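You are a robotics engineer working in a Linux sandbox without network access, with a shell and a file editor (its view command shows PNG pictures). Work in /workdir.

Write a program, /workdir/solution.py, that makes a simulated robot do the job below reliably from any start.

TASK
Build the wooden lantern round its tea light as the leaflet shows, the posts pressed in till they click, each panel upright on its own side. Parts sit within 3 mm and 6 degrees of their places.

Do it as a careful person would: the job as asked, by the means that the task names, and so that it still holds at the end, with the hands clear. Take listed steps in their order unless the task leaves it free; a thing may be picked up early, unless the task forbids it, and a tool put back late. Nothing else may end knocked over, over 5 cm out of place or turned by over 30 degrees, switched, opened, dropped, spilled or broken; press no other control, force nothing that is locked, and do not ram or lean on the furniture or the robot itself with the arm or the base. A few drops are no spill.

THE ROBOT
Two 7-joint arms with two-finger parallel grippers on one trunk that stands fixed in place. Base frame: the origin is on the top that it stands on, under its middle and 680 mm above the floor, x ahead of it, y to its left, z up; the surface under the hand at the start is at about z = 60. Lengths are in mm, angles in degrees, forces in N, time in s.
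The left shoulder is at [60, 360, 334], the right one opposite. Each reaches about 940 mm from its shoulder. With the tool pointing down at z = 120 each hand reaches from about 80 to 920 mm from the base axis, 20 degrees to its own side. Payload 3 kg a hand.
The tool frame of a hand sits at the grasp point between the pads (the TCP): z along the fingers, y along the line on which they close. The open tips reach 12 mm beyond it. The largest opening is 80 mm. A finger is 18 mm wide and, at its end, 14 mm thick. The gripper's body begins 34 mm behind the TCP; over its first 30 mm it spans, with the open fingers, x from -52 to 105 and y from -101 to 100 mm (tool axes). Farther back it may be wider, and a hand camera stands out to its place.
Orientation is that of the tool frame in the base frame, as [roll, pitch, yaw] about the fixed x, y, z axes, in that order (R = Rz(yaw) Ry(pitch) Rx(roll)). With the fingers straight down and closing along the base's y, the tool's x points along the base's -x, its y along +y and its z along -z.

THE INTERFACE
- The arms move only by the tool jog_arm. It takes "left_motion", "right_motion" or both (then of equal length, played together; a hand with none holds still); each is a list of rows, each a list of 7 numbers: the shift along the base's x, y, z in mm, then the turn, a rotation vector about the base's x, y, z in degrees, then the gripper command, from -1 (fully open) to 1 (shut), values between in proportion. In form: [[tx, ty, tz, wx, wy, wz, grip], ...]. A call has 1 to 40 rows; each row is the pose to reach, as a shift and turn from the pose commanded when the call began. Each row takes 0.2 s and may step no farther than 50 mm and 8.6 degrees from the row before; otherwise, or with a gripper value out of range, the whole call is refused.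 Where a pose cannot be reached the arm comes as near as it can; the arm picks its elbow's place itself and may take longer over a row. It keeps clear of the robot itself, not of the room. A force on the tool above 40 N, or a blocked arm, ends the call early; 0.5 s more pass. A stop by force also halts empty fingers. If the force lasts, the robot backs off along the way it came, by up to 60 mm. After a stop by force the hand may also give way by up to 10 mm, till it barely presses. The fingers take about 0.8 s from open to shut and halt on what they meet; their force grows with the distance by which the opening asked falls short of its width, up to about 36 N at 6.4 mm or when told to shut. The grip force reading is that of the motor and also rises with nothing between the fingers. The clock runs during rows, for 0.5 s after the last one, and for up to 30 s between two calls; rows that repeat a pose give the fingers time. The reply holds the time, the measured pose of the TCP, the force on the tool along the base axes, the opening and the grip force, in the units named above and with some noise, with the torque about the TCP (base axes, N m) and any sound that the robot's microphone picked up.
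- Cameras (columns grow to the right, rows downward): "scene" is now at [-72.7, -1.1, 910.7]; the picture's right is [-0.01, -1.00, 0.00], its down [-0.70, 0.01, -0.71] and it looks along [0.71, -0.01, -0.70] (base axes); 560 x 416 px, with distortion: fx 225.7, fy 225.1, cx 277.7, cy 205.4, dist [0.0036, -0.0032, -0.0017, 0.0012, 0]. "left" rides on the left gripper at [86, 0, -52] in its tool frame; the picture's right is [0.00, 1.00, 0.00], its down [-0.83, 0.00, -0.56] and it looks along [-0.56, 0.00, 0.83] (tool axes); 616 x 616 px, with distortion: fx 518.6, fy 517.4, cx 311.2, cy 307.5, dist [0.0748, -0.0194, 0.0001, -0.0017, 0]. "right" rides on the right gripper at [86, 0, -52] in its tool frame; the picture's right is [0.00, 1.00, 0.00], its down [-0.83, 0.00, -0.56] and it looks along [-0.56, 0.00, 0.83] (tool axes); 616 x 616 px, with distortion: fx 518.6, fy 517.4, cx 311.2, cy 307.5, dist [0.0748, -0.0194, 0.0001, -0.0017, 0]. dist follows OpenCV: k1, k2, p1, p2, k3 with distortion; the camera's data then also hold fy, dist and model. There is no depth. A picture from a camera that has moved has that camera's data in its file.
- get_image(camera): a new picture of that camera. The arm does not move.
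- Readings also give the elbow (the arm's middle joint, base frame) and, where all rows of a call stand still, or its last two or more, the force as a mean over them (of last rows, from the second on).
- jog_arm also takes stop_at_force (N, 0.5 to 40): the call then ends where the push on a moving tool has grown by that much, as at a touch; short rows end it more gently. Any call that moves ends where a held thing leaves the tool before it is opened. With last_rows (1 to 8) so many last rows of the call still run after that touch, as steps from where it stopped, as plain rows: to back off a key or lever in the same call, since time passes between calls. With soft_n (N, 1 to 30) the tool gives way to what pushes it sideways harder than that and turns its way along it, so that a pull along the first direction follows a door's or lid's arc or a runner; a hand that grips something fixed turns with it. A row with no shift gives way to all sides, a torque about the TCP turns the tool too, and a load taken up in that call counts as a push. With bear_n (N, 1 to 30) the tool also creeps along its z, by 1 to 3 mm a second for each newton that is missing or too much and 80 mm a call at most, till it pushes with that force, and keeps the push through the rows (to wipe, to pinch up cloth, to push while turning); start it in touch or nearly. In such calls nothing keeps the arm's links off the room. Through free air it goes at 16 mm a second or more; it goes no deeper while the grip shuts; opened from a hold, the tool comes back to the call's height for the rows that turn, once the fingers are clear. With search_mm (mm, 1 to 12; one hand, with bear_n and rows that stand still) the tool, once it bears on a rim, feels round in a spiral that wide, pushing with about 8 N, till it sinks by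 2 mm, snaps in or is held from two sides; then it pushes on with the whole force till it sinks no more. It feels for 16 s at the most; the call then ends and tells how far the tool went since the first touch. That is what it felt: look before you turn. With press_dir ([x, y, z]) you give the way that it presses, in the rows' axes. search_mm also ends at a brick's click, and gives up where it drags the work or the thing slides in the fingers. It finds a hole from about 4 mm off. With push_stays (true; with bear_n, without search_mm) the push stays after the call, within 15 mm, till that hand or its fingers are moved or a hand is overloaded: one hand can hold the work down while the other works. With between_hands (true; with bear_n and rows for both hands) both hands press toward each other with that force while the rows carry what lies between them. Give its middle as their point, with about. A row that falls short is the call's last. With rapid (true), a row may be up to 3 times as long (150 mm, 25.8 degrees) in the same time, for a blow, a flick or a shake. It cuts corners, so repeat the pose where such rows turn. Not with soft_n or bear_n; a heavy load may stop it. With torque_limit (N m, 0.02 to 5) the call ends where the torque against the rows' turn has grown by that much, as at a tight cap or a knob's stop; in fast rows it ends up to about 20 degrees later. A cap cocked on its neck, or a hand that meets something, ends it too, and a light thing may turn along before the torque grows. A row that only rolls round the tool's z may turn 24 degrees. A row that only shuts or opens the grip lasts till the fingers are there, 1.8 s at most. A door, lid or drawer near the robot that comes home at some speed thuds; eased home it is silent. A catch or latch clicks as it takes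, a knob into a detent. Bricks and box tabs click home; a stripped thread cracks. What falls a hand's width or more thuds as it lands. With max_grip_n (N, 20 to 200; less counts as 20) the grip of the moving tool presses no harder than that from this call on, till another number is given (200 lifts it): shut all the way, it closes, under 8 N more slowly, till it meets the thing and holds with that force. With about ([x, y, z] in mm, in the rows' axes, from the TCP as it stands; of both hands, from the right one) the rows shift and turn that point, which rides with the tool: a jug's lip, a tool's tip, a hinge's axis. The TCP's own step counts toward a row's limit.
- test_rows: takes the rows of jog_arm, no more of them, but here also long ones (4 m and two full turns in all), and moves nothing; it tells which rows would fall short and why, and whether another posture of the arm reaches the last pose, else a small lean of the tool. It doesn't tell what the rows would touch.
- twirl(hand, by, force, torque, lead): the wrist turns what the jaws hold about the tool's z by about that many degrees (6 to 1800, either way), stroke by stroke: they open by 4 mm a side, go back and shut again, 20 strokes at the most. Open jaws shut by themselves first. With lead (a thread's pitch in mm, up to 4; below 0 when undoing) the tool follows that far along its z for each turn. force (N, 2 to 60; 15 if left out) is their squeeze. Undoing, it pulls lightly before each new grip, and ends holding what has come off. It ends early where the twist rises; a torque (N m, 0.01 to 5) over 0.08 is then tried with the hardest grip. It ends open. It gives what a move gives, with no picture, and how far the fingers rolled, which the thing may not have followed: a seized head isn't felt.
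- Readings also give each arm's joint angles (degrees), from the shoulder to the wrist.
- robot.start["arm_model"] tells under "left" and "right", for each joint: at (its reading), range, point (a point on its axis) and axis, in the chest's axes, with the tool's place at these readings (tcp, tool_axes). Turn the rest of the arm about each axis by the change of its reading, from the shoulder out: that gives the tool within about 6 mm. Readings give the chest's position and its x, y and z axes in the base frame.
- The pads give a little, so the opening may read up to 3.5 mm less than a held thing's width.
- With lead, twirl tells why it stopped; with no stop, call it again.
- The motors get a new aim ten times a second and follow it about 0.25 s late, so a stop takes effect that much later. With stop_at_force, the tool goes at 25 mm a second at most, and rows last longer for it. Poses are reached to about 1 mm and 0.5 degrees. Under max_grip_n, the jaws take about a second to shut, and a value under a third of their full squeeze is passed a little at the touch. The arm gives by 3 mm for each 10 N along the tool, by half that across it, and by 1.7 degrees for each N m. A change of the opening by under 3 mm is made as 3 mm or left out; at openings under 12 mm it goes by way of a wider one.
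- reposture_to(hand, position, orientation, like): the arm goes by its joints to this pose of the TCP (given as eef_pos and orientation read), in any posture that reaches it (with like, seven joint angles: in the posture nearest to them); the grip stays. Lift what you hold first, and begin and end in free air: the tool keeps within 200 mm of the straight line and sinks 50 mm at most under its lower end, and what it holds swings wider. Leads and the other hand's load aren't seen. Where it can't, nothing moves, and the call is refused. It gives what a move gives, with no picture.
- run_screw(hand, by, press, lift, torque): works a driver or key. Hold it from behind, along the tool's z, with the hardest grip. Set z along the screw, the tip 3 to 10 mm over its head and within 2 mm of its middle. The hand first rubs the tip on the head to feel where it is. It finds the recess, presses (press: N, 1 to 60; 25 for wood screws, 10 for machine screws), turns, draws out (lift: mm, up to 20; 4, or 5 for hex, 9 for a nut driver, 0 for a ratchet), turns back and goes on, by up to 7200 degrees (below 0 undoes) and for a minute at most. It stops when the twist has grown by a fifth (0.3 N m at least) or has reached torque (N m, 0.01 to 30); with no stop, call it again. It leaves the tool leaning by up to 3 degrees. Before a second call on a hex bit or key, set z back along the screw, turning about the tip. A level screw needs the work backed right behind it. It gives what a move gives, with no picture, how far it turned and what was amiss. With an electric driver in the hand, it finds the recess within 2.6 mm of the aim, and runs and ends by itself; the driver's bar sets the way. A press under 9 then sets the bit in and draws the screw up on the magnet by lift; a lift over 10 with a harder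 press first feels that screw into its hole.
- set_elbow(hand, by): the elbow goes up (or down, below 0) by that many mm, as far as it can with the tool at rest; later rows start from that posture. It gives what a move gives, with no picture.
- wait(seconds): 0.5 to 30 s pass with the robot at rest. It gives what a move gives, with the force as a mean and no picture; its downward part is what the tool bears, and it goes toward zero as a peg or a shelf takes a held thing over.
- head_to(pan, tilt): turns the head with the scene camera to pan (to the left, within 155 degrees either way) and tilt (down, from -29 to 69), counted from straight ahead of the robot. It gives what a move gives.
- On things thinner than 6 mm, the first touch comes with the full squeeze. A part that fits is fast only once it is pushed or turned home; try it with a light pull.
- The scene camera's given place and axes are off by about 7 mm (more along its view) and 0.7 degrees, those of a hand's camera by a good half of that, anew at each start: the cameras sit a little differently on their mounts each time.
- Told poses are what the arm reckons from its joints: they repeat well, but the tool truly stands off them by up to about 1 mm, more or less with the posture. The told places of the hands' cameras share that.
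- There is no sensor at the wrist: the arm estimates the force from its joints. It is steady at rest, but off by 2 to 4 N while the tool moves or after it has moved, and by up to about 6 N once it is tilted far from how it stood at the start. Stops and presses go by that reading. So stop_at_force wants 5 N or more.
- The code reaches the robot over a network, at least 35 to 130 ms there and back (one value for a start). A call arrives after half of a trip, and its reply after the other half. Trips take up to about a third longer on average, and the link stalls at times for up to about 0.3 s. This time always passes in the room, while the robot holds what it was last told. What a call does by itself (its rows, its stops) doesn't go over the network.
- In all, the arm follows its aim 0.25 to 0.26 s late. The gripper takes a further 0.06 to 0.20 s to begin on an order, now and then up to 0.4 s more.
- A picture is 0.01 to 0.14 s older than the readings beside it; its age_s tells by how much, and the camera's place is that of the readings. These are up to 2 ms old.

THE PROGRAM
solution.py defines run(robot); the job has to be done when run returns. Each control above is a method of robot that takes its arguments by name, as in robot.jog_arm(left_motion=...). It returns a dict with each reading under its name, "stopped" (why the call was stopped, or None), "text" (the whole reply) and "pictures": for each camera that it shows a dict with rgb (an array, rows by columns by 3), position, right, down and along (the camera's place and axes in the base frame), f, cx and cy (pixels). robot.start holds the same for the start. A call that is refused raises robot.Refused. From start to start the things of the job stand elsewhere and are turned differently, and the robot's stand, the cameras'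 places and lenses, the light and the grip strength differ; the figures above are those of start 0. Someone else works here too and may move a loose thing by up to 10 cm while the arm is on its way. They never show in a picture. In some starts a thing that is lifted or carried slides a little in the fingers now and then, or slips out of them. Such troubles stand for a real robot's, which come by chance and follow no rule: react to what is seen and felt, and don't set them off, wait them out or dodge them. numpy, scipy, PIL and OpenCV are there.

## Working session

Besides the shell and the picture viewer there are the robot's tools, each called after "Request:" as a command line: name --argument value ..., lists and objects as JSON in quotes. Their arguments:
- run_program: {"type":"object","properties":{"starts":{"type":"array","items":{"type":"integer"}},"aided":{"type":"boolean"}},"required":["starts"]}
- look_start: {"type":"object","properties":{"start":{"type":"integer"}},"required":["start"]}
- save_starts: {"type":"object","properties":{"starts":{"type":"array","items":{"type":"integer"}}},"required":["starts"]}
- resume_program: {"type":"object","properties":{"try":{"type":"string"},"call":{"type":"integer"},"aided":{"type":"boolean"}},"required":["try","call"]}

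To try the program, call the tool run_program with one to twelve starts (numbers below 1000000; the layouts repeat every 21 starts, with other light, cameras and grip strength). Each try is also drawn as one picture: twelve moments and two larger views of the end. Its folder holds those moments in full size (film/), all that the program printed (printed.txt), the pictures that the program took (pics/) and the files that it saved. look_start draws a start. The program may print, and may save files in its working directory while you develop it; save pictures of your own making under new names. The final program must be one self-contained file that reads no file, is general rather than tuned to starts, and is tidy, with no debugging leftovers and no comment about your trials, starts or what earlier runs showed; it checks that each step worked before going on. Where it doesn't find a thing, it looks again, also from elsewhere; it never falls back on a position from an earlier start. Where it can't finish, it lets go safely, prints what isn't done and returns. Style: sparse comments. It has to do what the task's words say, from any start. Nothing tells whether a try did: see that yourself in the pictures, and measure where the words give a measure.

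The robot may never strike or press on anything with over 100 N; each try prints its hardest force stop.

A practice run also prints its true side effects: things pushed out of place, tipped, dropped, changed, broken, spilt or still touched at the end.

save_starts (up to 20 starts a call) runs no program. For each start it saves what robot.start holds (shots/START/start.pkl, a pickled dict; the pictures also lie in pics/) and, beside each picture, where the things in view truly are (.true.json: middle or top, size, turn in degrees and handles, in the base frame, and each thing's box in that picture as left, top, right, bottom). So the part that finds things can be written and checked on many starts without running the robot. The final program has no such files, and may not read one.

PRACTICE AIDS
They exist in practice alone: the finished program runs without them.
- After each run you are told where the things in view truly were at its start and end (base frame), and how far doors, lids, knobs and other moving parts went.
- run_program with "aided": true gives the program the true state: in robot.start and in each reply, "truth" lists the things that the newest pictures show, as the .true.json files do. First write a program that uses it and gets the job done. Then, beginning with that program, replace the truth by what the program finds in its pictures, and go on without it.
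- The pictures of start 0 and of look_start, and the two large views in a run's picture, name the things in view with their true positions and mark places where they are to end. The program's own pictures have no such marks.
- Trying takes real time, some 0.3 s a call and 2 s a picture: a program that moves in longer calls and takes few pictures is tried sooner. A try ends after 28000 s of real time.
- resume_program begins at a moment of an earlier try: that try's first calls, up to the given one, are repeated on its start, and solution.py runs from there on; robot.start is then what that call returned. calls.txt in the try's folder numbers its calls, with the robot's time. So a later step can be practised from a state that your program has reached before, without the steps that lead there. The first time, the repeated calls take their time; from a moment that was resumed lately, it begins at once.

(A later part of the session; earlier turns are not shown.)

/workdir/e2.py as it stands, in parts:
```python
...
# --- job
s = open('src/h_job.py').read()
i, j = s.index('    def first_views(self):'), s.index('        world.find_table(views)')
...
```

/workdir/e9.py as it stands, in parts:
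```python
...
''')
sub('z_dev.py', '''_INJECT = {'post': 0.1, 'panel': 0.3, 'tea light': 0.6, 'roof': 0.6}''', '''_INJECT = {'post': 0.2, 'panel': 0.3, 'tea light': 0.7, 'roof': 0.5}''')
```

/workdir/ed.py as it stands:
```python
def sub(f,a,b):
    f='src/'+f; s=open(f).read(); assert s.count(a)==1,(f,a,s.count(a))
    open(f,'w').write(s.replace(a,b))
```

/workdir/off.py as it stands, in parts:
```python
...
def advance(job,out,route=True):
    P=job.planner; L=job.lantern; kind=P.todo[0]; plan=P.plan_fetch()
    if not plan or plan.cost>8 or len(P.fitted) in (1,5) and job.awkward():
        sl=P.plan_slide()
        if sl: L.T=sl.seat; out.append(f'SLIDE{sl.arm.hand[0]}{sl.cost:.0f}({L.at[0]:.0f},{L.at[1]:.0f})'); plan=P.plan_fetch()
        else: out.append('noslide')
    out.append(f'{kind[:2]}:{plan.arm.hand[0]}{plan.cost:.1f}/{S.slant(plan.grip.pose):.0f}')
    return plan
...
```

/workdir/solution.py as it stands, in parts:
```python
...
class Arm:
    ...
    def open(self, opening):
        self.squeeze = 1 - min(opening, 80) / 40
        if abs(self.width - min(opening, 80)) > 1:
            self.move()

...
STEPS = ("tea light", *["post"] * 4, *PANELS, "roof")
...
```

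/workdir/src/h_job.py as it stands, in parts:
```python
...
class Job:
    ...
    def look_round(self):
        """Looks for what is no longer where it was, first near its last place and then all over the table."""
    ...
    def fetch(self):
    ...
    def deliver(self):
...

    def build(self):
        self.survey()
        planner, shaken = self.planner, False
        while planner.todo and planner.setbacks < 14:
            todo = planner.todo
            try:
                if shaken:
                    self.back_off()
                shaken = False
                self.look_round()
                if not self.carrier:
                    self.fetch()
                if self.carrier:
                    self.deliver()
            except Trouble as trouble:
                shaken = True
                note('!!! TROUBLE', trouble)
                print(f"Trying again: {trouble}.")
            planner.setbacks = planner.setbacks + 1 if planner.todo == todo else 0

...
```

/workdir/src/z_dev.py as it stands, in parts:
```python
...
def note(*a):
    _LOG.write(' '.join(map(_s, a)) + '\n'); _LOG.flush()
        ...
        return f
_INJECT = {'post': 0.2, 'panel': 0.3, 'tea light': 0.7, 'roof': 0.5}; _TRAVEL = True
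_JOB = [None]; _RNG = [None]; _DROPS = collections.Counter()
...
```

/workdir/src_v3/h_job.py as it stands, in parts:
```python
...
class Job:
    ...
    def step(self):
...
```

```bash
cd /workdir; cat src/b_shapes.py
```

```text
# ---------------------------------------------------------------- shapes of the things

def rectangle(a, b=None, at=(0, 0)):
    b = a if b is None else b
    return np.array([[a, b], [-a, b], [-a, -b], [a, -b]], float) + at


def circle(radius, at=(0, 0), n=32):
    a = np.arange(n) * 2 * np.pi / n
    return radius * np.c_[np.cos(a), np.sin(a)] + at


def rounded(half, radius):
    arc = circle(radius, n=12)
    return np.vstack([np.roll(arc, -3 * k, 0)[:4] + c for k, c in enumerate(rectangle(half - radius))])


def outward(outline):
    step = np.roll(outline, -1, 0) - outline
    return np.c_[step[:, 1], -step[:, 0], np.zeros(len(step))] / norm(step, axis=1)[:, None]


def level(outline, z):
    return np.c_[outline, np.full(len(outline), float(z))]


def lattice(xs, ys, zs):
    return np.array(list(itertools.product(xs, ys, zs)), float)


class Shape:
    """Edge samples to fit, colour tests to search by, boxes that hide, and points to keep clear of."""

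    def __init__(self, period, spacing=4.0, hides_itself=False):
        self.period, self.spacing, self.hides_itself = period, spacing, hides_itself
        self.edges = np.zeros((0, 13))  # point, direction, normals of the two faces, whether only seen as an outline
        self.boxes = np.zeros((0, 6))  # middle, half size
        self.cloud = np.zeros((0, 3))
        self.painted = np.zeros((0, 3))  # points that show the part's own hue from every side
        self.tests = []

    @property
    def middle(self):
        return (self.cloud.min(0) + self.cloud.max(0)) / 2

    def edge(self, a, b, face, other, rim_only=False):
        a, b = np.asarray(a, float), np.asarray(b, float)
        length = norm(b - a)
        n = max(1, round(length / self.spacing))
        rows = [np.r_[a + (b - a) * (k + 1) / (n + 1), (b - a) / length, face, other, rim_only] for k in range(n)]
        self.edges = np.vstack([self.edges, rows])

    def ring(self, outline, z, face=Z):
        corners = level(outline, z)
        for a, b, side in zip(corners, np.roll(corners, -1, 0), outward(outline)):
            self.edge(a, b, side, face)

    def drawing(self, corners, face):
        for a, b in zip(corners, np.roll(corners, -1, 0)):
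            self.edge(a, b, face, face)

    def hole(self, outline, z):
        self.drawing(level(outline, z), Z)

    def prism(self, outline, low, high, smooth=False):
        self.ring(outline, high)
        self.ring(outline, low, -Z)
        sides = outward(outline)
        for p, side, before in zip(outline, sides, np.roll(sides, 1, 0)):
            self.edge([*p, low], [*p, high], side, before, smooth)

    def lathe(self, profile):
        ring = circle(1, n=12)
        for (r0, z0), (r1, z1) in zip(profile, profile[1:]):
            sides = outward(ring) * (z1 - z0) + Z * (r0 - r1)
            for p, side, before in zip(ring, sides, np.roll(sides, 1, 0)):
                self.edge([*p * r0, z0], [*p * r1, z1], side, before, True)

    def box(self, a, b, low, high, at=(0, 0), solid=True):
        row = np.array([*at, (low + high) / 2, a, b, (high - low) / 2])
        self.boxes = np.vstack([self.boxes, row])
        if solid:
            grid = lattice(*(np.linspace(-1, 1, 2 + int(half / 4)) for half in row[3:]))
            self.cloud = np.vstack([self.cloud, row[:3] + grid[np.abs(grid).max(1) == 1] * row[3:]])

    def drum(self, radius, low, high):
        self.box(0.68 * radius, 0.68 * radius, low, high, solid=False)
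        self.cloud = np.vstack([self.cloud] + [level(circle(radius, n=12), z) for z in (low, high)])

    def test(self, channel, inside, outside, low, high, floor=0.4):
        """The channel's mean at `inside`, less that at `outside`, should rise from `low` to `high`."""
        self.tests.append((channel, inside, outside, low, high, floor))

    def joined(self, other, T, rigidly):
        both, R = Shape(360, hides_itself=True), T[:3, :3]
        turned = (other.edges[:, 3:12].reshape(-1, 3) @ R.T).reshape(-1, 9)
        edges = np.c_[apply(T, other.edges[:, :3]), turned, other.edges[:, 12]]
        both.edges = np.vstack([self.edges, edges]) if rigidly else self.edges
        both.boxes = np.vstack([self.boxes, np.c_[apply(T, other.boxes[:, :3]), other.boxes[:, 3:] @ np.abs(R.T)]])
        both.cloud = np.vstack([self.cloud, apply(T, other.cloud)])
        return both


PITCH, BASE_TOP, RECESS_FLOOR = 42.0, 12.0, 8.0
TENON, POST_BODY_TOP, POST_LENGTH, PANEL_HEIGHT = 8.0, 98.0, 106.0, 89.0
CORNERS = rectangle(PITCH)
NOWHERE = np.zeros((0, 3))
PANELS = ("fir", "house", "star", "heart")


def base_shape():
    s = Shape(90)
    s.ring(rounded(57.9, 5), BASE_TOP - 0.8)
    for c in CORNERS:
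        s.hole(rectangle(5.9, at=c), BASE_TOP)
    s.hole(circle(20.5), BASE_TOP)
    s.box(57, 57, 0, BASE_TOP - 1)
    s.cloud *= [58 / 57, 58 / 57, BASE_TOP / (BASE_TOP - 1)]
    plate = level(circle(44, n=8), BASE_TOP)[::2]
    s.test("warm", plate, level(circle(75, n=4), 0), 0.0, 0.12)
    s.test("bright", level(circle(4, n=4), BASE_TOP), plate, -0.5, -0.2)
    s.test("bright", plate, level(CORNERS, BASE_TOP), 0.05, 0.3)
    return s


def roof_shape():
    s = Shape(90)
    s.ring(rounded(57.9, 5), 6)
    for c in CORNERS:
        s.hole(circle(4.6, c, 8), 6.6)
    s.prism(circle(12, n=16), 17.6, 30, True)
    s.box(57, 57, 0, 6)
    s.drum(12, 17.6, 34)
    plate = level(circle(46, n=4), 6)
    s.test("warm", plate, level(circle(75, n=4), 0), 0.0, 0.12)
    s.test("bright", plate, level(circle(4, n=4), 27), 0.15, 0.45, 0.2)
    s.test("bright", plate, level(CORNERS, 6), 0.0, 0.2)
    return s


def light_shape():
    s = Shape(0, hides_itself=True)
    s.prism(circle(19), 0, 16.2, True)
    s.drum(19, 0, 17)
    s.spacing = 2.0
    s.lathe([(3, 18), (4.6, 23), (3.2, 30), (0.8, 36)])
    s.drum(4, 20, 26)
    s.box(0.5, 0.5, 17, 36)
    top = level(circle(14, n=8), 17)
    s.test("bright", top, level(circle(28, n=8), 0), -0.15, 0.05)
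    s.test("warm", np.array([[0, 0, 26.0]]), top, 0.0, 0.15)
    s.test("vivid", NOWHERE, top, -0.3, -0.15)
    return s


def post_shape():
    s = Shape(90, 6.0, True)
    for c in rectangle(5.7):
        s.prism(rectangle(3.3, at=c), TENON, POST_BODY_TOP - 0.7)
        s.box(3.3, 3.3, TENON, POST_BODY_TOP - 0.7, c, solid=False)
    s.box(5, 5, 0, POST_BODY_TOP, solid=False)
    s.box(2, 2, POST_BODY_TOP, POST_LENGTH - 1)
    s.spacing = 2.5
    s.prism(rectangle(4.9), 0.6, TENON)
    s.prism(circle(3, n=10), POST_BODY_TOP, POST_LENGTH - 0.8, True)
    body = lattice((-9, 0, 9), (-9, 0, 9), np.linspace(TENON, POST_BODY_TOP, 12))
    s.cloud = np.vstack([s.cloud, body[body[:, :2].any(1)], level(rectangle(5), 0)])
    s.painted = np.vstack([lattice((-6, 6), (-6, 6), np.linspace(11, 95, 9)), Z * 3, Z * 103])
    s.test("post", lattice((-5, 5), (-5, 5), (45, 70, 93)), NOWHERE, 0.1, 0.5, 0.1)
    return s


MOTIFS = {  # the right half of each, from the top down
    "fir": [(0, 73.5), (12.3, 49.7), (8.3, 49.7), (16.5, 37.7), (10, 37.7), (21, 24.8), (4, 24.8), (4, 17)],
    "house": [(0, 71.5), (23.5, 48.3), (17.2, 48.3), (17.2, 20.2), (5, 20.2), (5, 38.4)],
    "star": [(0, 70.5), (6.8, 54.3), (24.4, 52.6), (11.1, 41.3), (15, 24), (0, 33.2)],
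    "heart": [(0, 55.7), (4, 62.5), (11, 65.4), (18, 63.3), (22.8, 55.5), (21.5, 48), (16, 41.5), (5, 31.3), (0, 25)],
}


def panel_shape(name):
    s = Shape(180)
    s.prism(rectangle(36.5, 2), 0, PANEL_HEIGHT)
    s.box(36.5, 2, 0, PANEL_HEIGHT)
    half = np.array(MOTIFS[name], float)
    outline = np.vstack([half, (half * [-1, 1])[half[:, 0] > 0][::-1]])
    for side in (-1, 1):
        s.drawing(np.insert(outline, 1, 2 * side, 1), side * Y)
    s.spacing = 1.0
    for x, z in itertools.product((-1, 1), (-1, 1)):
        corner = np.array([36.5 * x, 0, (z > 0) * PANEL_HEIGHT])
        s.edge(corner - 2 * Y, corner + 2 * Y, x * X, z * Z)
    rim = lattice(np.linspace(-33, 33, 7), [0], np.linspace(3.5, PANEL_HEIGHT - 3.5, 9))
    s.painted = rim[(np.abs(rim[:, 0]) > 30) | (np.abs(rim[:, 2] - PANEL_HEIGHT / 2) > 38)]
    s.test(name, lattice((-31, -25, 25, 31), [0], (33, 57, 84)), NOWHERE, 0.1, 0.8, 0.0)
    return s


def panel_holder_shape():
    s = Shape(180, 8.0, True)
    for y in (-16.65, 16.65):
        s.prism(rectangle(100, 13.35, (0, y)), 0, 22)
        s.box(100, 13.35, 0, 22, (0, y))
    s.test("warm", lattice(range(-90, 91, 30), (-18, 18), [22]), lattice((-114, 114), (-18, 18), [0]), 0.1, 0.35, 0.2)
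    return s


def post_holder_shape():
    s = Shape(90, 6.0)
    s.prism(rectangle(55), 0, 21)
    for c in rectangle(30):
        s.hole(circle(13.5, c, 12), 21)
    s.box(55, 55, 0, 21)
    wood = level(np.vstack([circle(45, n=4), [0, 0]]), 21)
    s.test("warm", wood, level(circle(75, n=4), 0), 0.2, 0.4, 0.2)
    s.test("bright", wood, level(rectangle(30), 21), 0.1, 0.4, 0.2)
    return s


def leaflet_shape():
    s = Shape(360, 20.0)
    corners = np.array([[-211, -96.5, 4], [211, -96.5, 4], [211, 57, 264], [-211, 57, 264]])
    s.drawing(corners, np.array([0, -0.87, 0.5]))
    for side in corners[[0, 3]], corners[[1, 2]]:
        line = np.linspace(*side, 8)[1:-1]
        s.test("bright", line * [0.97, 1, 1], line * [1.06, 1, 1], 0.0, 0.2, 0.7)
    for f in np.arange(6) / 6:
        s.box(205, 85 - 96 * (f + 1 / 6) + 14, 266 * f, 266 * (f + 1 / 6), (0, 56 * (f + 1 / 6) + 4), solid=False)
    grid = lattice(np.linspace(-1, 1, 19), np.linspace(-1, 1, 7), np.linspace(0, 1, 13))
    x, y, f = grid[np.abs(grid[:, :2]).max(1) == 1].T
    s.cloud = np.c_[212 * x, 56 * f + y * (98 - 96 * f), 268 * f]
    return s


def fingers_shape(opening):
    s = Shape(360, 1.3)
    for side in (-1, 1):
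        y = side * (opening / 2 + np.array([2, 9, 9.3, 14.2, 7.5, 14]))
        s.edge([9, y[0], 9.8], [9, y[1], 9.8], X, X)
        s.edge([9, y[2], -7], [9, y[2], 8.8], X, X)
        s.edge([9, y[3], -7], [9, y[3], 8.8], X, X)
        s.box(9.5, 7.5, -10, 11.5, (0, y[4]))
        s.box(10.5, 13.5, -34, -10, (0, y[5]))
    return s


def boxes_between(*corners):
    low, high = np.array(corners[::2], float), np.array(corners[1::2], float)
    return np.c_[(low + high) / 2, (high - low) / 2]


@functools.cache
def hand_shape(opening):
    """The gripper's body, in the first two boxes, and its fingers."""
    s, inner = Shape(360), opening / 2
    for x, y, z, a, b, c in boxes_between(
            (-33, -102, -115), (33, 102, -34), (-53, -28, -115), (106, 28, -34),
            (-9.5, inner, -10), (9.5, inner + 15, 11.5), (-9.5, -inner - 15, -10), (9.5, -inner, 11.5),
            (-11, inner + 1, -34), (11, inner + 27, -10), (-11, -inner - 27, -34), (11, -inner - 1, -10)):
        s.box(a, b, z - c, z + c, (x, y))
    return s


SHAPES = {"base": base_shape(), "roof": roof_shape(), "tea light": light_shape(), "post": post_shape(),
          "panel holder": panel_holder_shape(), "post holder": post_holder_shape(), "leaflet": leaflet_shape(),
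          "spot": Shape(0), **{name: panel_shape(name) for name in PANELS}}
```

```bash
cd /workdir; cat src/c_vision.py
```

```text
# ---------------------------------------------------------------- pictures

class Thing:
    def __init__(self, kind, T, shape=None):
        self.kind, self.T, self.shape = kind, T, shape or SHAPES[kind]
        self.lost = self.fallen = self.tumbled = self.clicked = False
        self.origin, self.views = T, []  # where it was taken from; the pictures that it was found in after a fall

    @property
    def at(self):
        return self.T[:3, 3]

    @property
    def middle(self):
        return apply(self.T, self.shape.middle)

    @property
    def cloud(self):
        return apply(self.T, self.shape.cloud)

    def holds(self, points, grow):
        local = apply(inv(self.T), points)[:, None]
        return (np.abs(local - self.shape.boxes[:, :3]) < self.shape.boxes[:, 3:] + grow).all(2).any(1)


HUES = {  # middle, tolerance, least saturation
    "post": (-29, 13, 0.1), "fir": (-126, 20, 0.14), "house": (131, 22, 0.14), "star": (-78, 8, 0.35),
    "heart": (-3, 10, 0.28),
}


def ramp(value, low, high):
    return np.clip((value - low) / (high - low), 0, 1)


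class View:
    """One picture of a hand's camera; `mount` is the shared estimate of how that camera sits off its told place."""

    def __init__(self, picture, tool, opening, mount):
        self.image = picture["rgb"].astype(np.float32)
        self.focal = np.array([picture["f"], picture.get("fy", picture["f"])])
        self.middle = np.array([picture["cx"], picture["cy"]])
        self.lens = np.asarray(picture.get("dist", np.zeros(5)), float)
        self.tool, self.mount, self.slack = tool, mount, np.zeros(6)
        self.fingers = Thing("fingers", tool, fingers_shape(opening))
        self.place()

    def place(self):
        self.fingers.T = nudged(self.tool, self.slack)
        self.T = self.fingers.T @ CAMERA @ nudged(np.eye(4), self.mount)
        self.free = self.uncovered([(self.fingers.T, box) for box in self.fingers.shape.boxes])

    def uncovered(self, boxes):
        mask = np.ones(self.image.shape[:2], np.float32)
        for T, box in boxes:
            corners = apply(T, box[:3] + lattice(*[(-1, 1)] * 3) * (box[3:] + 0.8))
            if self.rays(corners)[2].min() > 10:
                cv2.fillConvexPoly(mask, cv2.convexHull(self.project(corners)[0].astype(np.int32)), 0)
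        return mask

    def clear_of(self, things):
        """Where the picture shows neither the fingers nor the tall parts of these things."""
        return self.free * self.uncovered([(thing.T, box) for thing in things for box in thing.shape.boxes if box[5] > 15])

    def rays(self, points):
        T = self.T.astype(points.dtype)
        c = (points - T[:3, 3]) @ T[:3, :3]
        depth = np.maximum(c[..., 2], 1)
        return np.clip(c[..., 0] / depth, -1.6, 1.6), np.clip(c[..., 1] / depth, -1.6, 1.6), depth

    def project(self, points):
        x, y, depth = self.rays(points)
        (k1, k2, p1, p2, k3), (fx, fy), (cx, cy) = self.lens.tolist(), self.focal.tolist(), self.middle.tolist()
        r2 = x * x + y * y
        radial = 1 + r2 * (k1 + r2 * (k2 + r2 * k3))
        u = (x * radial + 2 * p1 * x * y + p2 * (r2 + 2 * x * x)) * fx + cx
        v = (y * radial + 2 * p2 * x * y + p1 * (r2 + 2 * y * y)) * fy + cy
        height, width = self.image.shape[:2]
        return np.stack([u, v], -1), (depth > 20) & (u > 4) & (v > 4) & (u < width - 5) & (v < height - 5)

    def channels(self):
        """Colour measures, and under "grain" the local edge direction as a doubled angle."""
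        soft = cv2.GaussianBlur(self.image, (0, 0), 1.0)
        r, g, b = np.log(soft + 8).transpose(2, 0, 1)
        tint, grey = np.dstack([r - g, b - g]), soft.mean(2)
        some = np.vstack([tint[::6, ::6].reshape(-1, 2), np.zeros((50, 2), np.float32)])
        red, blue = (tint - np.median(some[norm(some, axis=1) < 0.2], 0)).transpose(2, 0, 1)
        hue, saturation = np.degrees(np.arctan2(blue, red)), np.hypot(red, blue)
        dx, dy = (cv2.Sobel(soft, cv2.CV_32F, k, 1 - k) / (8 * grey[..., None] + 200) for k in (1, 0))
        grain = cv2.GaussianBlur(np.dstack([(dx * dx - dy * dy).sum(2), 2 * (dx * dy).sum(2)]), (0, 0), 1.6)
        return {"grain": grain / (norm(grain, axis=2, keepdims=True) + 0.02 ** 2),
                "bright": np.log(grey + 8), "warm": np.clip(r - b, -0.2, 0.8), "vivid": saturation,
                **{kind: ramp(np.abs(hue - middle), width + 8, width) * ramp(saturation, 0.6 * least, 1.3 * least)
                   for kind, (middle, width, least) in HUES.items()}}

    def along(self, grain, x, y, ways):
        """How well the grain seen along the rays (x, y) suits edges that run these ways."""
        a, b, c = np.moveaxis((ways @ self.T[:3, :3]).astype(np.float32), -1, 0)
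        u, v = a - c * x, b - c * y
        return np.maximum((grain[..., 0] * (v * v - u * u) - grain[..., 1] * 2 * u * v) / (u * u + v * v + 1e-6), 0) ** 2

    def response(self, points, ways):
        points = points.astype(np.float32)
        grain = cv2.remap(self.channels["grain"], self.project(points)[0], None, cv2.INTER_LINEAR)
        return self.along(grain, *self.rays(points)[:2], ways)

    def hidden(self, points, things, grow):
        eye = self.T[:3, 3]
        blocked = np.zeros(len(points), bool)
        for thing in things:
            back = inv(thing.T)
            start = apply(back, points)[:, None]
            ray = apply(back, eye) - start + 1e-9
            centre, half = thing.shape.boxes[:, :3], thing.shape.boxes[:, 3:] + grow
            a, b = (centre - half - start) / ray, (centre + half - start) / ray
            near, far = np.minimum(a, b).max(2), np.maximum(a, b).min(2)
            blocked |= ((near < far) & (far > 0) & (far < 1)).any(1)
        return blocked

    def visible_edges(self, thing, others):
        edges = thing.shape.edges
        ray = apply(inv(thing.T), self.T[:3, 3]) - edges[:, :3]
        one, two = (edges[:, 6:9] * ray).sum(1) > 0, (edges[:, 9:12] * ray).sum(1) > 0
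        edges = edges[np.where(edges[:, 12] > 0, one != two, one | two) & self.project(apply(thing.T, edges[:, :3]))[1]]
        points = apply(thing.T, edges[:, :3])
        keep = ~self.hidden(points, [o for o in [*others, self.fingers] if o is not thing], 0.7)
        if thing.shape.hides_itself:
            keep &= ~self.hidden(points, [thing], -0.2)
        return edges[keep]


class Scan:
    """The contrast found along the normal of each edge sample of a thing that a view should show."""

    def __init__(self, view, thing, edges, reach):
        self.points = apply(thing.T, edges[:, :3])
        pixels = view.project(self.points)[0]
        along = view.project(self.points + 0.1 * edges[:, 3:6] @ thing.T[:3, :3].T)[0] - pixels
        along /= norm(along, axis=1)[:, None] + 1e-9
        across = np.c_[-along[:, 1], along[:, 0]]
        self.rate = np.stack([((view.project(self.points + 0.1 * axis)[0] - pixels) * across).sum(1) * 10
                              for axis in np.eye(3)], 1)
        self.rows = twist_rows(self.rate, self.points - thing.at)
        self.steps = np.arange(-reach - 3, reach + 3.01, 0.5)
        grid = (pixels[:, None, None] + across[:, None, None] * self.steps[:, None, None]
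                + along[:, None, None] * np.arange(-2, 3)[:, None]).astype(np.float32).reshape(len(pixels), -1, 2)
        strip = cv2.remap(view.image, grid, None, cv2.INTER_LINEAR, borderMode=cv2.BORDER_REPLICATE)
        strip = strip.reshape(len(pixels), -1, 5, 3).mean(2)
        self.slope = norm(gaussian_filter1d(strip, 1.3, axis=1, order=1, mode="nearest"), axis=2) * 2
        self.contrast = self.slope / (gaussian_filter1d(strip.mean(2), 4, axis=1, mode="nearest") + 25)
        left, mid, right = self.slope[:, :-2], self.slope[:, 1:-1], self.slope[:, 2:]
        self.peaks = ((mid > left) & (mid >= right)) * ramp(self.contrast[:, 1:-1], 0.02, 0.07)
        self.places = self.steps[1:-1] + 0.25 * (left - right) / np.minimum(left - 2 * mid + right, -1e-6)

    def nearest(self, reach):
        """How far off the best edge near each sample lies, in pixels, and how much it counts."""
        near = np.exp(-0.5 * np.minimum((self.places / reach) ** 2, 50))
        best = np.arange(len(self.points)), (self.peaks * np.minimum(self.contrast[:, 1:-1], 0.4) * near).argmax(1)
        misses = np.where(self.peaks[best] > 0, self.places[best], 0)
        return misses, self.peaks[best] * np.clip(1 - (misses / (1.5 * reach)) ** 2, 0, 1) ** 2

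    def agreement(self, twists, blur):
        """How many samples would lie on an edge after each of these small moves."""
        hits = np.minimum(gaussian_filter1d(self.peaks, 2 * blur, axis=1) * 5 * blur, 1)
        index = np.rint(2 * (twists @ self.rows.T - self.steps[1])).astype(int).clip(0, hits.shape[1] - 1)
        return hits[np.arange(len(hits)), index].sum(1)


def twist_rows(rate, arms):
    return np.c_[rate, np.radians(np.cross(arms, rate))]


def sightings(views, thing, others):
    pairs = [(view, view.visible_edges(thing, others)) for view in views]
    return [(view, edges) for view, edges in pairs if len(edges) > 5]


def snap(views, thing, others, twists):
    """Moves the thing by whichever of the twists lays its edges best on those in the pictures."""
    votes = -1e-3 * norm(twists, axis=1)
    for view, edges in sightings(views, thing, others):
        edges = edges[::1 + len(edges) // 300]
        reach = min(np.abs(twists @ Scan(view, thing, edges, 1).rows.T).max(), 90)
        votes += Scan(view, thing, edges, np.ceil(reach)).agreement(twists, max(1.0, reach / 14))
    thing.T = nudged(thing.T, twists[votes.argmax()])


def flat_twists(shift, angle, n=15):
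    steps = np.linspace(-shift, shift, n)
    grid = lattice(steps, steps, np.linspace(-angle, angle, 9 if angle else 1))
    return np.c_[grid[:, :2], np.zeros((len(grid), 3)), grid[:, 2]]


def free_twists(thing, shift, angle, n=2500):
    spin = np.random.default_rng(0).normal(size=(n, 6)) * np.linspace(0, 0.6, n)[:, None]
    return np.c_[shift * spin[:, :3] + np.cross(np.radians(angle * spin[:, 3:]), thing.at - thing.middle), angle * spin[:, 3:]]


def fit(views, thing, others, spread, axes=np.eye(3), reaches=(3, 2, 1.5, 1.2), anchor=None):
    """Lays the thing's edges on the pictures; `spread` is how far it may be from `anchor` in mm and degrees."""
    anchor = thing.T if anchor is None else anchor
    frame = np.kron(np.eye(2), axes)
    prior = frame @ np.diag(1 / np.square(spread)) @ frame.T
    seen = sightings(views, thing, others)
    for reach in reaches:
        H, b = prior.copy(), prior @ offset(thing.T, anchor)
        for view, edges in seen:
            scan = Scan(view, thing, edges, np.ceil(2 * reach))
            misses, weights = scan.nearest(reach)
            H += scan.rows.T @ (scan.rows * weights[:, None])
            b += scan.rows.T @ (weights * misses)
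        thing.T = nudged(thing.T, np.linalg.solve(H, b))


def match(views, thing, others):
    """The share of the thing's edge samples that lie on an edge, and how many should be in sight."""
    weights = [Scan(view, thing, edges, 3).nearest(1.5)[1] for view, edges in sightings(views, thing, others)]
    count = sum(map(len, weights))
    return sum(map(np.sum, weights)) / max(count, 1), count


def colour_match(views, thing, others):
    views = [view for view, _ in sightings(views, thing, others)]

    def mean(channel, points):
        points, values = apply(thing.T, points), []
        for view in views if len(points) else ():
            pixels, inside = view.project(points)
            inside &= ~view.hidden(points, [o for o in [*others, view.fingers] if o is not thing], -1.0)
            u, v = np.rint(pixels[inside]).astype(int).T
            values += list(view.channels[channel][v, u])
        return np.mean(values) if values else np.nan if len(points) else 0.0

    factors = [floor + (1 - floor) * ramp(mean(channel, inside) - mean(channel, outside), low, high)
               for channel, inside, outside, low, high, floor in thing.shape.tests]
    return np.prod(np.nan_to_num(factors, nan=0.8))


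def align_on_fingers(views):
    """A first guess at one camera's mount, from where it shows the fingers."""
    mount, steps = views[0].mount, np.linspace(-16, 16, 33)
    shifts = lattice(steps, steps, 1.4 * steps[::2])
    votes = -0.01 * np.square(shifts).sum(1)
    for view in views:
        edges, T = view.fingers.shape.edges, view.fingers.T
        points = apply(T, edges[:, :3]) + (shifts @ view.T[:3, :3].T)[:, None]
        votes += view.response(points, edges[:, 3:6] @ T[:3, :3].T).sum(1)
    results = []
    for _ in range(6):
        shift = shifts[votes.argmax()]
        votes[norm((shifts - shift) * [1, 1, 0.4], axis=1) < 2] = 0
        mount[:] = np.r_[-shift, 0, 0, 0]
        calibrate(views, [])
        results.append((sum(match([view], view.fingers, [])[0] for view in views), tuple(mount)))
    mount[:] = max(results)[1]
    calibrate(views, [])


def calibrate(views, things):
    """Fits the cameras' mounts and the things on the table together; gives how far the table lies off."""
    for view in views:
        view.place()
    mounts = list({id(view.mount): view.mount for view in views}.values())
    blocks = np.arange(6 * (len(mounts) + len(views) + len(things))).reshape(-1, 6) + 1
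    at = dict(zip(map(id, [*mounts, *views, *things]), blocks))
    seen = [(thing, *pair) for thing in things for pair in sightings(views, thing, things)]
    seen += [(view.fingers, *pair) for view in views for pair in sightings([view], view.fingers, [])]
    rise = 0.0
    for reach in (10, 10, 8, 6, 5, 4, 3, 2, 2, 1.5, 1.2, 1.2):
        H, b = np.zeros((blocks.size + 1,) * 2), np.zeros(blocks.size + 1)
        for thing, view, edges in seen:
            fingers = thing is view.fingers
            scan = Scan(view, thing, edges, np.ceil(2 * reach))
            misses, weights = scan.nearest(reach)
            R = view.T[:3, :3]
            index, J = at[id(view.mount)], -twist_rows(scan.rate @ R, (scan.points - view.T[:3, 3]) @ R)
            if not fingers:
                index = np.r_[index, at[id(view)], at[id(thing)], 0]
                J = np.c_[J, -twist_rows(scan.rate, scan.points - view.tool[:3, 3]), scan.rows, scan.rate[:, 2]]
            H[np.ix_(index, index)] += J.T @ (J * weights[:, None])
            b[index] += J.T @ (weights * misses)
        priors = [(m, m, [4] * 3 + [0.4] * 3) for m in mounts] + [(v, v.slack, [0.25] * 3 + [0.03] * 3) for v in views]
        priors += [(t, np.zeros(6), [9, 9, 1e-3, 1e-3, 1e-3, 9]) for t in things]
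        for owner, value, spread in priors:
            index = at[id(owner)]
            H[index, index] += 1 / np.square(spread)
            b[index] -= value / np.square(spread)
        H[0, 0] += 0.01
        step = np.linalg.solve(H, b)
        for owner, value, _ in priors[:len(mounts) + len(views)]:
            value += step[at[id(owner)]]
        for thing in things:
            thing.T = nudged(shifted(thing.T, Z * step[0]), step[at[id(thing)]])
        for view in views:
            view.place()
        rise += step[0]
    return rise


class Ground:
    """The pictures laid onto level planes over a piece of the table, to search for a shape at every place and turn."""

    def __init__(self, views, low, high, cell=3.0, known=()):
        self.views, self.low, self.high, self.cell = views, np.array(low, float), np.array(high, float), cell
        self.masks = [view.clear_of(known) for view in views]

    def lay(self, z):
        if z not in self.laid:
            points = np.dstack([self.x, self.y, np.full_like(self.x, z)])
            self.laid[z] = []
            for view, mask in zip(self.views, self.masks):
                pixels, inside = view.project(points)
                if inside.any():
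                    window = tuple(slice(k.min(), k.max() + 1) for k in np.nonzero(inside))
                    pixels = np.ascontiguousarray(pixels[window])
                    free = inside[window] * cv2.remap(mask, pixels, None, cv2.INTER_NEAREST)
                    self.laid[z].append((view, window, pixels, free, view.rays(points[window])))
        return self.laid[z]

    def layer(self, z, what):
        """At height z: a colour channel by its name, or the response to edges that run along a direction."""
        if (z, what) not in self.layers:
            total, count = np.zeros_like(self.x), np.full_like(self.x, 1e-3)
            for view, window, pixels, free, (x, y, _) in self.lay(z):
                value = cv2.remap(view.channels[what if isinstance(what, str) else "grain"], pixels, None, cv2.INTER_LINEAR)
                if not isinstance(what, str):
                    value = view.along(value, x, y, np.array(what))
                total[window] += value * free
                count[window] += free
            self.layers[z, what] = total / (count if isinstance(what, str) else count + 0.15)
        return self.layers[z, what]

    def mean(self, points, whats):
        total = np.zeros(self.size, np.float32)
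        for (x, y, z), what in zip(points, whats):
            i, j = round(x / self.cell) + self.pad, round(y / self.cell) + self.pad
            total += self.layer(3 * round(z / 3), what)[i:i + self.size[0], j:j + self.size[1]]
        return total / max(len(points), 1)

    def search(self, shape, rest, period, count=4):
        """The best scores and poses of a shape that lies as `rest` but for its place and its turn about z."""
        R = rest[:3, :3]
        marks = shape.edges[(np.maximum(shape.edges[:, 6:9] @ R[2], shape.edges[:, 9:12] @ R[2]) > 0.3)
                            & (shape.edges[:, 12] == 0)]
        marks = marks[::1 + len(marks) // 70]
        radius = norm(apply(rest, shape.cloud)[:, :2], axis=1).max()
        self.pad, self.laid, self.layers = int((radius + 60) / self.cell), {}, {}
        self.size = tuple(((self.high - self.low) / self.cell).astype(int))
        self.x, self.y = np.meshgrid(*((low + self.cell * np.arange(-self.pad, n + self.pad)).astype(np.float32)
                                       for low, n in zip(self.low, self.size)), indexing="ij")
        best, best_yaw = np.zeros(self.size, np.float32), np.zeros(self.size)
        for yaw in np.arange(0, period + 1e-3, min(10, np.degrees(1.4 * self.cell / radius))):
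            T = pose(yaw=yaw) @ rest
            d = marks[:, 3:6] @ T[:3, :3].T
            d = d * np.where(d[:, 2] + 1e-3 * d[:, 1] < 0, -1, 1)[:, None]
            heading = np.round(np.arctan2(d[:, 1], d[:, 0]) * 8 / np.pi) * np.pi / 8
            flat = np.hypot(d[:, 0], d[:, 1])
            ways = np.c_[flat * np.cos(heading), flat * np.sin(heading), d[:, 2]].round(1)
            score = self.mean(apply(T, marks[:, :3]), map(tuple, ways))
            for channel, inside, outside, low, high, floor in shape.tests:
                names = itertools.repeat(channel)
                contrast = self.mean(apply(T, inside), names) - self.mean(apply(T, outside), names)
                score *= floor + (1 - floor) * ramp(contrast, low, high)
            best_yaw[score > best] = yaw
            best = np.maximum(best, score)
        cells = np.argwhere((best == maximum_filter(best, 9)) & (best > 0.02))
        cells = sorted(map(tuple, cells), key=lambda c: -best[c])[:count]
        return [(best[c], pose([*(self.low + self.cell * np.array(c)), 0], best_yaw[c]) @ rest) for c in cells]


def hue_field(views, kind, others, low, high, cell=3.0):
    """For a grid of points: how surely all pictures show the part's hue there, known things aside."""
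    grid = np.stack(np.meshgrid(*(np.arange(a, b, cell, dtype=np.float32) for a, b in zip(low, high)), indexing="ij"), -1)
    total = count = 0
    for view in views:
        pixels, inside = view.project(grid.reshape(len(grid), -1, 3))
        seen = inside * cv2.remap(view.clear_of(others), pixels, None, cv2.INTER_NEAREST)
        total, count = total + seen * cv2.remap(view.channels[kind], pixels, None, cv2.INTER_LINEAR), count + seen
    field, points = (total / np.maximum(count + 0.3, 2.5)).ravel() ** 2, grid.reshape(-1, 3)
    likely = np.nonzero(field > 0.1)[0]
    for other in others:
        near = likely[norm(points[likely] - other.middle, axis=1) < np.ptp(other.shape.cloud, axis=0).max()]
        field[near[other.holds(points[near], 1.5)]] = 0
    return gaussian_filter(field.reshape(grid.shape[:3]), 0.7), points


def fill_hue(views, kind, others, low, high, cell=3.0, n=900):
    """The poses in which a part best fills the space that has its hue."""
    field, points = hue_field(views, kind, others, low, high, cell)
    rng, shape, weights = np.random.default_rng(0), SHAPES[kind], field.ravel().astype(float) ** 3 + 1e-12
    at = points[rng.choice(len(points), n, p=weights / weights.sum())].astype(float)
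    axes, best = turn(rng.normal(size=(n, 3)) * 90), np.zeros(n)
    for k, spread in enumerate(np.geomspace(1, 0.04, 180)):
        new_at = at + rng.normal(size=(n, 3)) * 12 * spread
        new_axes = turn(rng.normal(size=(n, 3)) * 25 * spread) @ axes
        cells = ((shape.painted - shape.middle) @ new_axes.transpose(0, 2, 1) + new_at[:, None] - low) / cell
        score = map_coordinates(field, cells.transpose(2, 0, 1), order=1).mean(1)
        better = score > best
        at[better], axes[better], best[better] = new_at[better], new_axes[better], score[better]
        if k % 45 == 44:
            fitter = np.tile(np.argsort(-best)[:n // 2], 2)
            at, axes, best = at[fitter], axes[fitter], best[fitter]
    poses, live = [], best > max(0.12, best.max() / 2)
    while live.any() and len(poses) < 3:
        k = np.argmax(best * live)
        poses.append(pose(at[k], axes=axes[k]) @ pose(-shape.middle))
        live &= (norm(at - at[k], axis=1) > 10) | (np.abs(axes[:, :, 2] @ axes[k, :, 2]) < 0.97)
    return poses
```

```bash
cd /workdir; rm -rf src_v4; cp -r src src_v4; cat > e11.py <<'EOF'
from ed import sub
s=open('src/h_job.py').read()
i=s.index('    def build(self):')
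s=s[:i]+'''    def advance(self):
        self.look_round()
        if not self.carrier:
            self.fetch()
        if self.carrier:
            self.deliver()

    def build(self):
        if not any(attempt(self.survey) for _ in range(2)):
            return
        planner = self.planner
        while planner.todo and planner.setbacks < 14:
            todo = planner.todo
            if not attempt(self.advance):
                any(attempt(self.back_off) for _ in range(2))
            planner.setbacks = planner.setbacks + 1 if planner.todo == todo else 0

    def finish(self):
        attempt(self.back_off)
        if self.carrier:
            attempt(self.put_back, self.carrier)
        for arm in self.arms:
            attempt(arm.park)
        todo = self.planner.todo if self.planner else STEPS
        print("Not done: " + ", ".join(todo) + "." if todo else "The lantern is built.")


def attempt(step, *arguments):
    """Gives whether the step went through; odd pictures may also upset the sums."""
    try:
        step(*arguments)
    except (Trouble, ValueError, LookupError, ArithmeticError, cv2.error) as trouble:
        note('!!! TROUBLE', trouble, '' if isinstance(trouble, Trouble) else traceback.format_exc())
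        print(f"Setback: {trouble}.")
        return False
    return True


def run(robot):
    job = Job(robot)
    job.build()
    job.finish()
'''
open('src/h_job.py','w').write(s)
sub('z_dev.py',"_INJECT = {'post': 0.2, 'panel': 0.3, 'tea light': 0.7, 'roof': 0.5}; _TRAVEL = True","_INJECT = {}; _TRAVEL = True")
EOF
python e11.py; cat > build.sh <<'EOF'
#!/bin/bash
cd /workdir
if [ "$1" = final ]; then cat src/[a-y]_*.py | grep -v '^ *\(note\|keep\)(' > solution.py; else cat src/[a-z]_*.py > solution.py; fi
python -m py_compile solution.py && wc -l solution.py
EOF
./build.sh final; grep -n "note(\|keep(\|traceback" solution.py; python -m pyflakes solution.py 2>&1 | head; ./build.sh
```

```text
2083 solution.py
python3.13: No module named pyflakes
2188 solution.py
```

Request:
run_program --starts '[105,106,107,108,109,110,111]' --aided false

```text
start 105: the program ran to its end; ended at 683 s after 507 calls; force stops 0; side effects: none; picture: runs/019_start105/film.png
truly, at the start (base frame, mm): lantern base middle [876.0, 58.0, 66.0], turned 86.0 degrees; battery tea light middle [664.0, -14.0, 78.0], turned 26.0 degrees; fir panel middle [622.0, 153.0, 109.0], turned 96.0 degrees; house panel middle [612.0, 257.0, 109.0], turned 96.0 degrees; star panel middle [663.0, -257.0, 109.0], turned 111.0 degrees; heart panel middle [625.0, -160.0, 109.0], turned 111.0 degrees; lantern roof middle [841.0, 255.0, 77.0], turned -40.0 degrees; corner post middle [838.0, -247.0, 118.0], turned 93.0 degrees; corner post middle [778.0, -250.0, 118.0], turned 93.0 degrees; corner post middle [835.0, -187.0, 118.0], turned 93.0 degrees; corner post middle [775.0, -190.0, 118.0], turned 93.0 degrees; panel holder middle [644.0, -209.0, 71.0], turned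 111.0 degrees; panel holder middle [617.0, 205.0, 71.0], turned 96.0 degrees; letter t type middle [695.0, -410.0, 72.0], turned 83.0 degrees; leaflet middle [456.0, -40.0, 193.0], turned 93.0 degrees; post holder middle [806.0, -218.0, 71.0], turned 93.0 degrees
truly, at the end (base frame, mm): lantern base middle [735.0, 73.0, 66.0], turned 89.0 degrees; house panel middle [736.0, 115.0, 117.0], turned -1.0 degrees; heart panel middle [693.0, 73.0, 117.0], turned 88.0 degrees; lantern roof middle [736.0, 73.0, 179.0], turned -92.0 degrees; corner post middle [694.0, 116.0, 117.0], turned 88.0 degrees; corner post middle [778.0, 113.0, 117.0], turned -2.0 degrees; corner post middle [692.0, 32.0, 117.0], turned 88.0 degrees; corner post middle [776.0, 29.0, 117.0], turned -1.0 degrees; leaflet middle [506.0, -650.0, 193.0], turned 90.0 degrees
The lantern is built.

start 106: the program ran to its end; ended at 710 s after 493 calls; force stops 0; side effects: none; picture: runs/019_start106/film.png
truly, at the start (base frame, mm): lantern base middle [176.0, -39.0, 6.0], turned 126.0 degrees; battery tea light middle [409.0, -80.0, 18.0], turned -34.0 degrees; fir panel middle [457.0, -185.0, 49.0], turned -95.0 degrees; house panel middle [448.0, -289.0, 49.0], turned -95.0 degrees; star panel middle [380.0, 179.0, 49.0], turned -74.0 degrees; heart panel middle [408.0, 79.0, 49.0], turned -74.0 degrees; lantern roof middle [228.0, -218.0, 17.0], turned -103.0 degrees; corner post middle [177.0, 159.0, 58.0], turned -68.0 degrees; corner post middle [233.0, 182.0, 58.0], turned -68.0 degrees; corner post middle [200.0, 104.0, 58.0], turned -68.0 degrees; corner post middle [255.0, 126.0, 58.0], turned -68.0 degrees; panel holder middle [394.0, 129.0, 11.0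], turned -74.0 degrees; leaflet middle [614.0, -60.0, 133.0], turned -90.0 degrees; panel holder middle [452.0, -237.0, 11.0], turned -95.0 degrees; letter t type middle [355.0, 360.0, 12.0], turned -97.0 degrees; brass heart middle [367.0, 420.0, 12.0], turned -86.0 degrees
truly, at the end (base frame, mm): lantern base middle [371.0, -76.0, 6.0], turned 131.0 degrees; fir panel middle [339.0, -103.0, 57.0], turned -49.0 degrees; star panel middle [343.0, -44.0, 57.0], turned -139.0 degrees; lantern roof middle [371.0, -76.0, 119.0], turned -49.0 degrees; corner post middle [430.0, -80.0, 57.0], turned -139.0 degrees; corner post middle [366.0, -135.0, 57.0], turned -139.0 degrees; corner post middle [375.0, -16.0, 57.0], turned -140.0 degrees; corner post middle [312.0, -71.0, 57.0], turned -49.0 degrees; leaflet middle [544.0, 600.0, 133.0], turned -90.0 degrees
The lantern is built.

start 107: the program ran to its end; ended at 1090 s after 714 calls; force stops 0; side effects: none; picture: runs/019_start107/film.png
truly, at the start (base frame, mm): lantern base middle [776.0, 89.0, 66.0], turned -64.0 degrees; battery tea light middle [641.0, 2.0, 78.0], turned -134.0 degrees; fir panel middle [624.0, 174.0, 109.0], turned 98.0 degrees; house panel middle [610.0, 278.0, 109.0], turned 98.0 degrees; star panel middle [601.0, -218.0, 109.0], turned 87.0 degrees; heart panel middle [607.0, -114.0, 109.0], turned 87.0 degrees; lantern roof middle [832.0, 257.0, 77.0], turned -157.0 degrees; corner post middle [802.0, -242.0, 118.0], turned 103.0 degrees; corner post middle [744.0, -255.0, 118.0], turned 103.0 degrees; corner post middle [789.0, -183.0, 118.0], turned 103.0 degrees; corner post middle [730.0, -197.0, 118.0], turned 103.0 degrees; leaflet middle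 [506.0, -650.0, 193.0], turned 90.0 degrees; panel holder middle [617.0, 226.0, 71.0], turned 98.0 degrees; foiled travel journal middle [485.0, -940.0, 67.0], turned 94.0 degrees; leaflet middle [436.0, 10.0, 193.0], turned 90.0 degrees; letter a type middle [683.0, -590.0, 72.0], turned 99.0 degrees
truly, at the end (base frame, mm): lantern base middle [636.0, 56.0, 66.0], turned -89.0 degrees; heart panel middle [593.0, 55.0, 117.0], turned 91.0 degrees; lantern roof middle [636.0, 56.0, 179.0], turned -179.0 degrees; corner post middle [594.0, 13.0, 117.0], turned 91.0 degrees; corner post middle [678.0, 15.0, 117.0], turned 92.0 degrees; corner post middle [593.0, 97.0, 117.0], turned -179.0 degrees; corner post middle [677.0, 99.0, 117.0], turned 90.0 degrees; leaflet middle [506.0, -650.0, 193.0], turned 90.0 degrees
Setback: the post slipped out of the fingers.
Setback: the post slipped out of the fingers.
The lantern is built.

start 108: the program ran to its end; ended at 611 s after 476 calls; force stops 0; side effects: none; picture: runs/019_start108/film.png
truly, at the start (base frame, mm): lantern base middle [197.0, -19.0, 6.0], turned -132.0 degrees; battery tea light middle [402.0, -55.0, 18.0], turned -21.0 degrees; fir panel middle [423.0, -222.0, 49.0], turned -122.0 degrees; house panel middle [367.0, -310.0, 49.0], turned -122.0 degrees; star panel middle [367.0, 234.0, 49.0], turned -83.0 degrees; heart panel middle [379.0, 131.0, 49.0], turned -83.0 degrees; lantern roof middle [218.0, -228.0, 17.0], turned -103.0 degrees; corner post middle [166.0, 205.0, 58.0], turned -101.0 degrees; corner post middle [225.0, 194.0, 58.0], turned -101.0 degrees; corner post middle [155.0, 146.0, 58.0], turned -101.0 degrees; corner post middle [214.0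, 135.0, 58.0], turned -101.0 degrees; leaflet middle [609.0, -70.0, 133.0], turned -90.0 degrees; panel holder middle [395.0, -266.0, 11.0], turned -122.0 degrees; leaflet middle [544.0, 600.0, 133.0], turned -90.0 degrees; letter t type middle [355.0, 360.0, 12.0], turned -97.0 degrees; panel holder middle [373.0, 183.0, 11.0], turned -83.0 degrees
truly, at the end (base frame, mm): lantern base middle [198.0, -19.0, 6.0], turned -132.0 degrees; house panel middle [229.0, -46.0, 57.0], turned -132.0 degrees; star panel middle [166.0, 9.0, 57.0], turned -132.0 degrees; lantern roof middle [198.0, -19.0, 119.0], turned 139.0 degrees; corner post middle [257.0, -15.0, 57.0], turned -42.0 degrees; corner post middle [194.0, 41.0, 57.0], turned -131.0 degrees; corner post middle [201.0, -78.0, 57.0], turned -42.0 degrees; corner post middle [138.0, -22.0, 57.0], turned 48.0 degrees; leaflet middle [544.0, 600.0, 133.0], turned -90.0 degrees
The lantern is built.

start 109: the program ran to its end; ended at 589 s after 456 calls; force stops 0; side effects: none; picture: runs/019_start109/film.png
truly, at the start (base frame, mm): lantern base middle [253.0, -35.0, 6.0], turned 78.0 degrees; battery tea light middle [445.0, -28.0, 18.0], turned -86.0 degrees; fir panel middle [387.0, -196.0, 49.0], turned -106.0 degrees; house panel middle [358.0, -296.0, 49.0], turned -106.0 degrees; star panel middle [367.0, 225.0, 49.0], turned -78.0 degrees; heart panel middle [389.0, 124.0, 49.0], turned -78.0 degrees; lantern roof middle [182.0, -210.0, 17.0], turned 165.0 degrees; corner post middle [211.0, 183.0, 58.0], turned -82.0 degrees; corner post middle [270.0, 191.0, 58.0], turned -82.0 degrees; corner post middle [219.0, 124.0, 58.0], turned -82.0 degrees; corner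 post middle [278.0, 132.0, 58.0], turned -82.0 degrees; leaflet middle [594.0, -69.0, 133.0], turned -85.0 degrees; panel holder middle [372.0, -246.0, 11.0], turned -106.0 degrees; panel holder middle [378.0, 174.0, 11.0], turned -78.0 degrees; leaflet middle [544.0, 600.0, 133.0], turned -90.0 degrees; letter t type middle [355.0, 360.0, 12.0], turned -97.0 degrees
truly, at the end (base frame, mm): lantern base middle [253.0, -39.0, 6.0], turned 77.0 degrees; fir panel middle [212.0, -30.0, 57.0], turned -103.0 degrees; heart panel middle [294.0, -49.0, 57.0], turned -103.0 degrees; lantern roof middle [253.0, -40.0, 119.0], turned 167.0 degrees; corner post middle [303.0, -7.0, 57.0], turned -103.0 degrees; corner post middle [284.0, -89.0, 57.0], turned -13.0 degrees; corner post middle [221.0, 11.0, 57.0], turned -103.0 degrees; corner post middle [203.0, -71.0, 57.0], turned -13.0 degrees; leaflet middle [544.0, 600.0, 133.0], turned -90.0 degrees
The lantern is built.

start 110: the program ran to its end; ended at 593 s after 469 calls; force stops 0; side effects: none; picture: runs/019_start110/film.png
truly, at the start (base frame, mm): lantern base middle [308.0, -84.0, 6.0], turned 84.0 degrees; battery tea light middle [437.0, -86.0, 18.0], turned 117.0 degrees; fir panel middle [438.0, -237.0, 49.0], turned -102.0 degrees; house panel middle [416.0, -339.0, 49.0], turned -102.0 degrees; star panel middle [450.0, 139.0, 49.0], turned -91.0 degrees; heart panel middle [449.0, 35.0, 49.0], turned -91.0 degrees; lantern roof middle [162.0, -208.0, 17.0], turned 91.0 degrees; corner post middle [262.0, 93.0, 58.0], turned -70.0 degrees; corner post middle [318.0, 113.0, 58.0], turned -70.0 degrees; corner post middle [282.0, 36.0, 58.0], turned -70.0 degrees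; corner post middle [339.0, 57.0, 58.0], turned -70.0 degrees; panel holder middle [427.0, -288.0, 11.0], turned -102.0 degrees; leaflet middle [604.0, -79.0, 133.0], turned -88.0 degrees; panel holder middle [450.0, 87.0, 11.0], turned -91.0 degrees
truly, at the end (base frame, mm): lantern base middle [310.0, -82.0, 6.0], turned 84.0 degrees; fir panel middle [268.0, -78.0, 57.0], turned -96.0 degrees; heart panel middle [351.0, -86.0, 57.0], turned -96.0 degrees; lantern roof middle [310.0, -82.0, 119.0], turned -6.0 degrees; corner post middle [356.0, -45.0, 57.0], turned -96.0 degrees; corner post middle [347.0, -128.0, 57.0], turned -96.0 degrees; corner post middle [264.0, -120.0, 57.0], turned -96.0 degrees; corner post middle [272.0, -36.0, 57.0], turned -96.0 degrees; leaflet middle [544.0, 600.0, 133.0], turned -90.0 degrees
The lantern is built.

start 111: the program ran to its end; ended at 618 s after 469 calls; force stops 0; side effects: none; picture: runs/019_start111/film.png
truly, at the start (base frame, mm): lantern base middle [291.0, -85.0, 6.0], turned -44.0 degrees; battery tea light middle [416.0, -6.0, 18.0], turned -106.0 degrees; fir panel middle [423.0, -250.0, 49.0], turned -94.0 degrees; house panel middle [416.0, -353.0, 49.0], turned -94.0 degrees; star panel middle [341.0, 224.0, 49.0], turned -84.0 degrees; heart panel middle [352.0, 120.0, 49.0], turned -84.0 degrees; lantern roof middle [258.0, -265.0, 17.0], turned -110.0 degrees; corner post middle [131.0, 176.0, 58.0], turned -80.0 degrees; corner post middle [190.0, 186.0, 58.0], turned -80.0 degrees; corner post middle [141.0, 117.0, 58.0], turned -80.0 degrees; corner post middle [200.0, 127.0, 58.0], turned -80.0 degrees; leaflet middle [592.0, -143.0, 133.0], turned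 -88.0 degrees; panel holder middle [419.0, -302.0, 11.0], turned -94.0 degrees; panel holder middle [346.0, 172.0, 11.0], turned -84.0 degrees; letter t type middle [355.0, 360.0, 12.0], turned -97.0 degrees; brass heart middle [367.0, 420.0, 12.0], turned -86.0 degrees
truly, at the end (base frame, mm): lantern base middle [288.0, -86.0, 6.0], turned -47.0 degrees; star panel middle [259.0, -56.0, 57.0], turned -136.0 degrees; lantern roof middle [288.0, -86.0, 119.0], turned -46.0 degrees; corner post middle [289.0, -27.0, 57.0], turned -47.0 degrees; corner post middle [347.0, -88.0, 57.0], turned 44.0 degrees; corner post middle [228.0, -85.0, 57.0], turned -47.0 degrees; corner post middle [286.0, -146.0, 57.0], turned -46.0 degrees; leaflet middle [544.0, 600.0, 133.0], turned -90.0 degrees
The lantern is built.
```

```bash
cd /workdir; python st.py 019
```

```text
start105 teL6 REF#61 SLIDE poR5 poR3 poR2 poR2 fiL2 hoL0 stR2 heR1 roL2 s cpu 70 | The lantern is built.
start106 teL2 SLIDE poR1 poR1 s poR1 poR1 fiL1 hoL1 stR1 heR0 roL1 cpu 84 | The lantern is built.
start107 teL1 SLIDE poR0 [#132 SLIP jz229] s poR0 s poR1 poR1 [#284 SLIP jz231] SLIDE SLIDE poL18r HAND SLIDE fiL0 s hoL0 stR0 heR0 roL2 cpu 181 | The lantern is built.
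start108 teL2 poR3 poR3 s poR1 poR3 fiL3 hoL1 stR3 heR1 roL2 cpu 63 | The lantern is built.
start109 teL2 poR3 poR2 poR1 poR1 fiL1 hoL0 s stR1 s heR1 roL2 cpu 65 | The lantern is built.
start110 teL1 poL1 poL1 s poL2 poR1 fiL0 hoL2 stL1 heL0 roL3 cpu 68 | The lantern is built.
start111 teL1 poR3 poR3 poR2 s poR5 fiL0 hoL2 stR2 heR1 s roL1 cpu 63 | The lantern is built.
```

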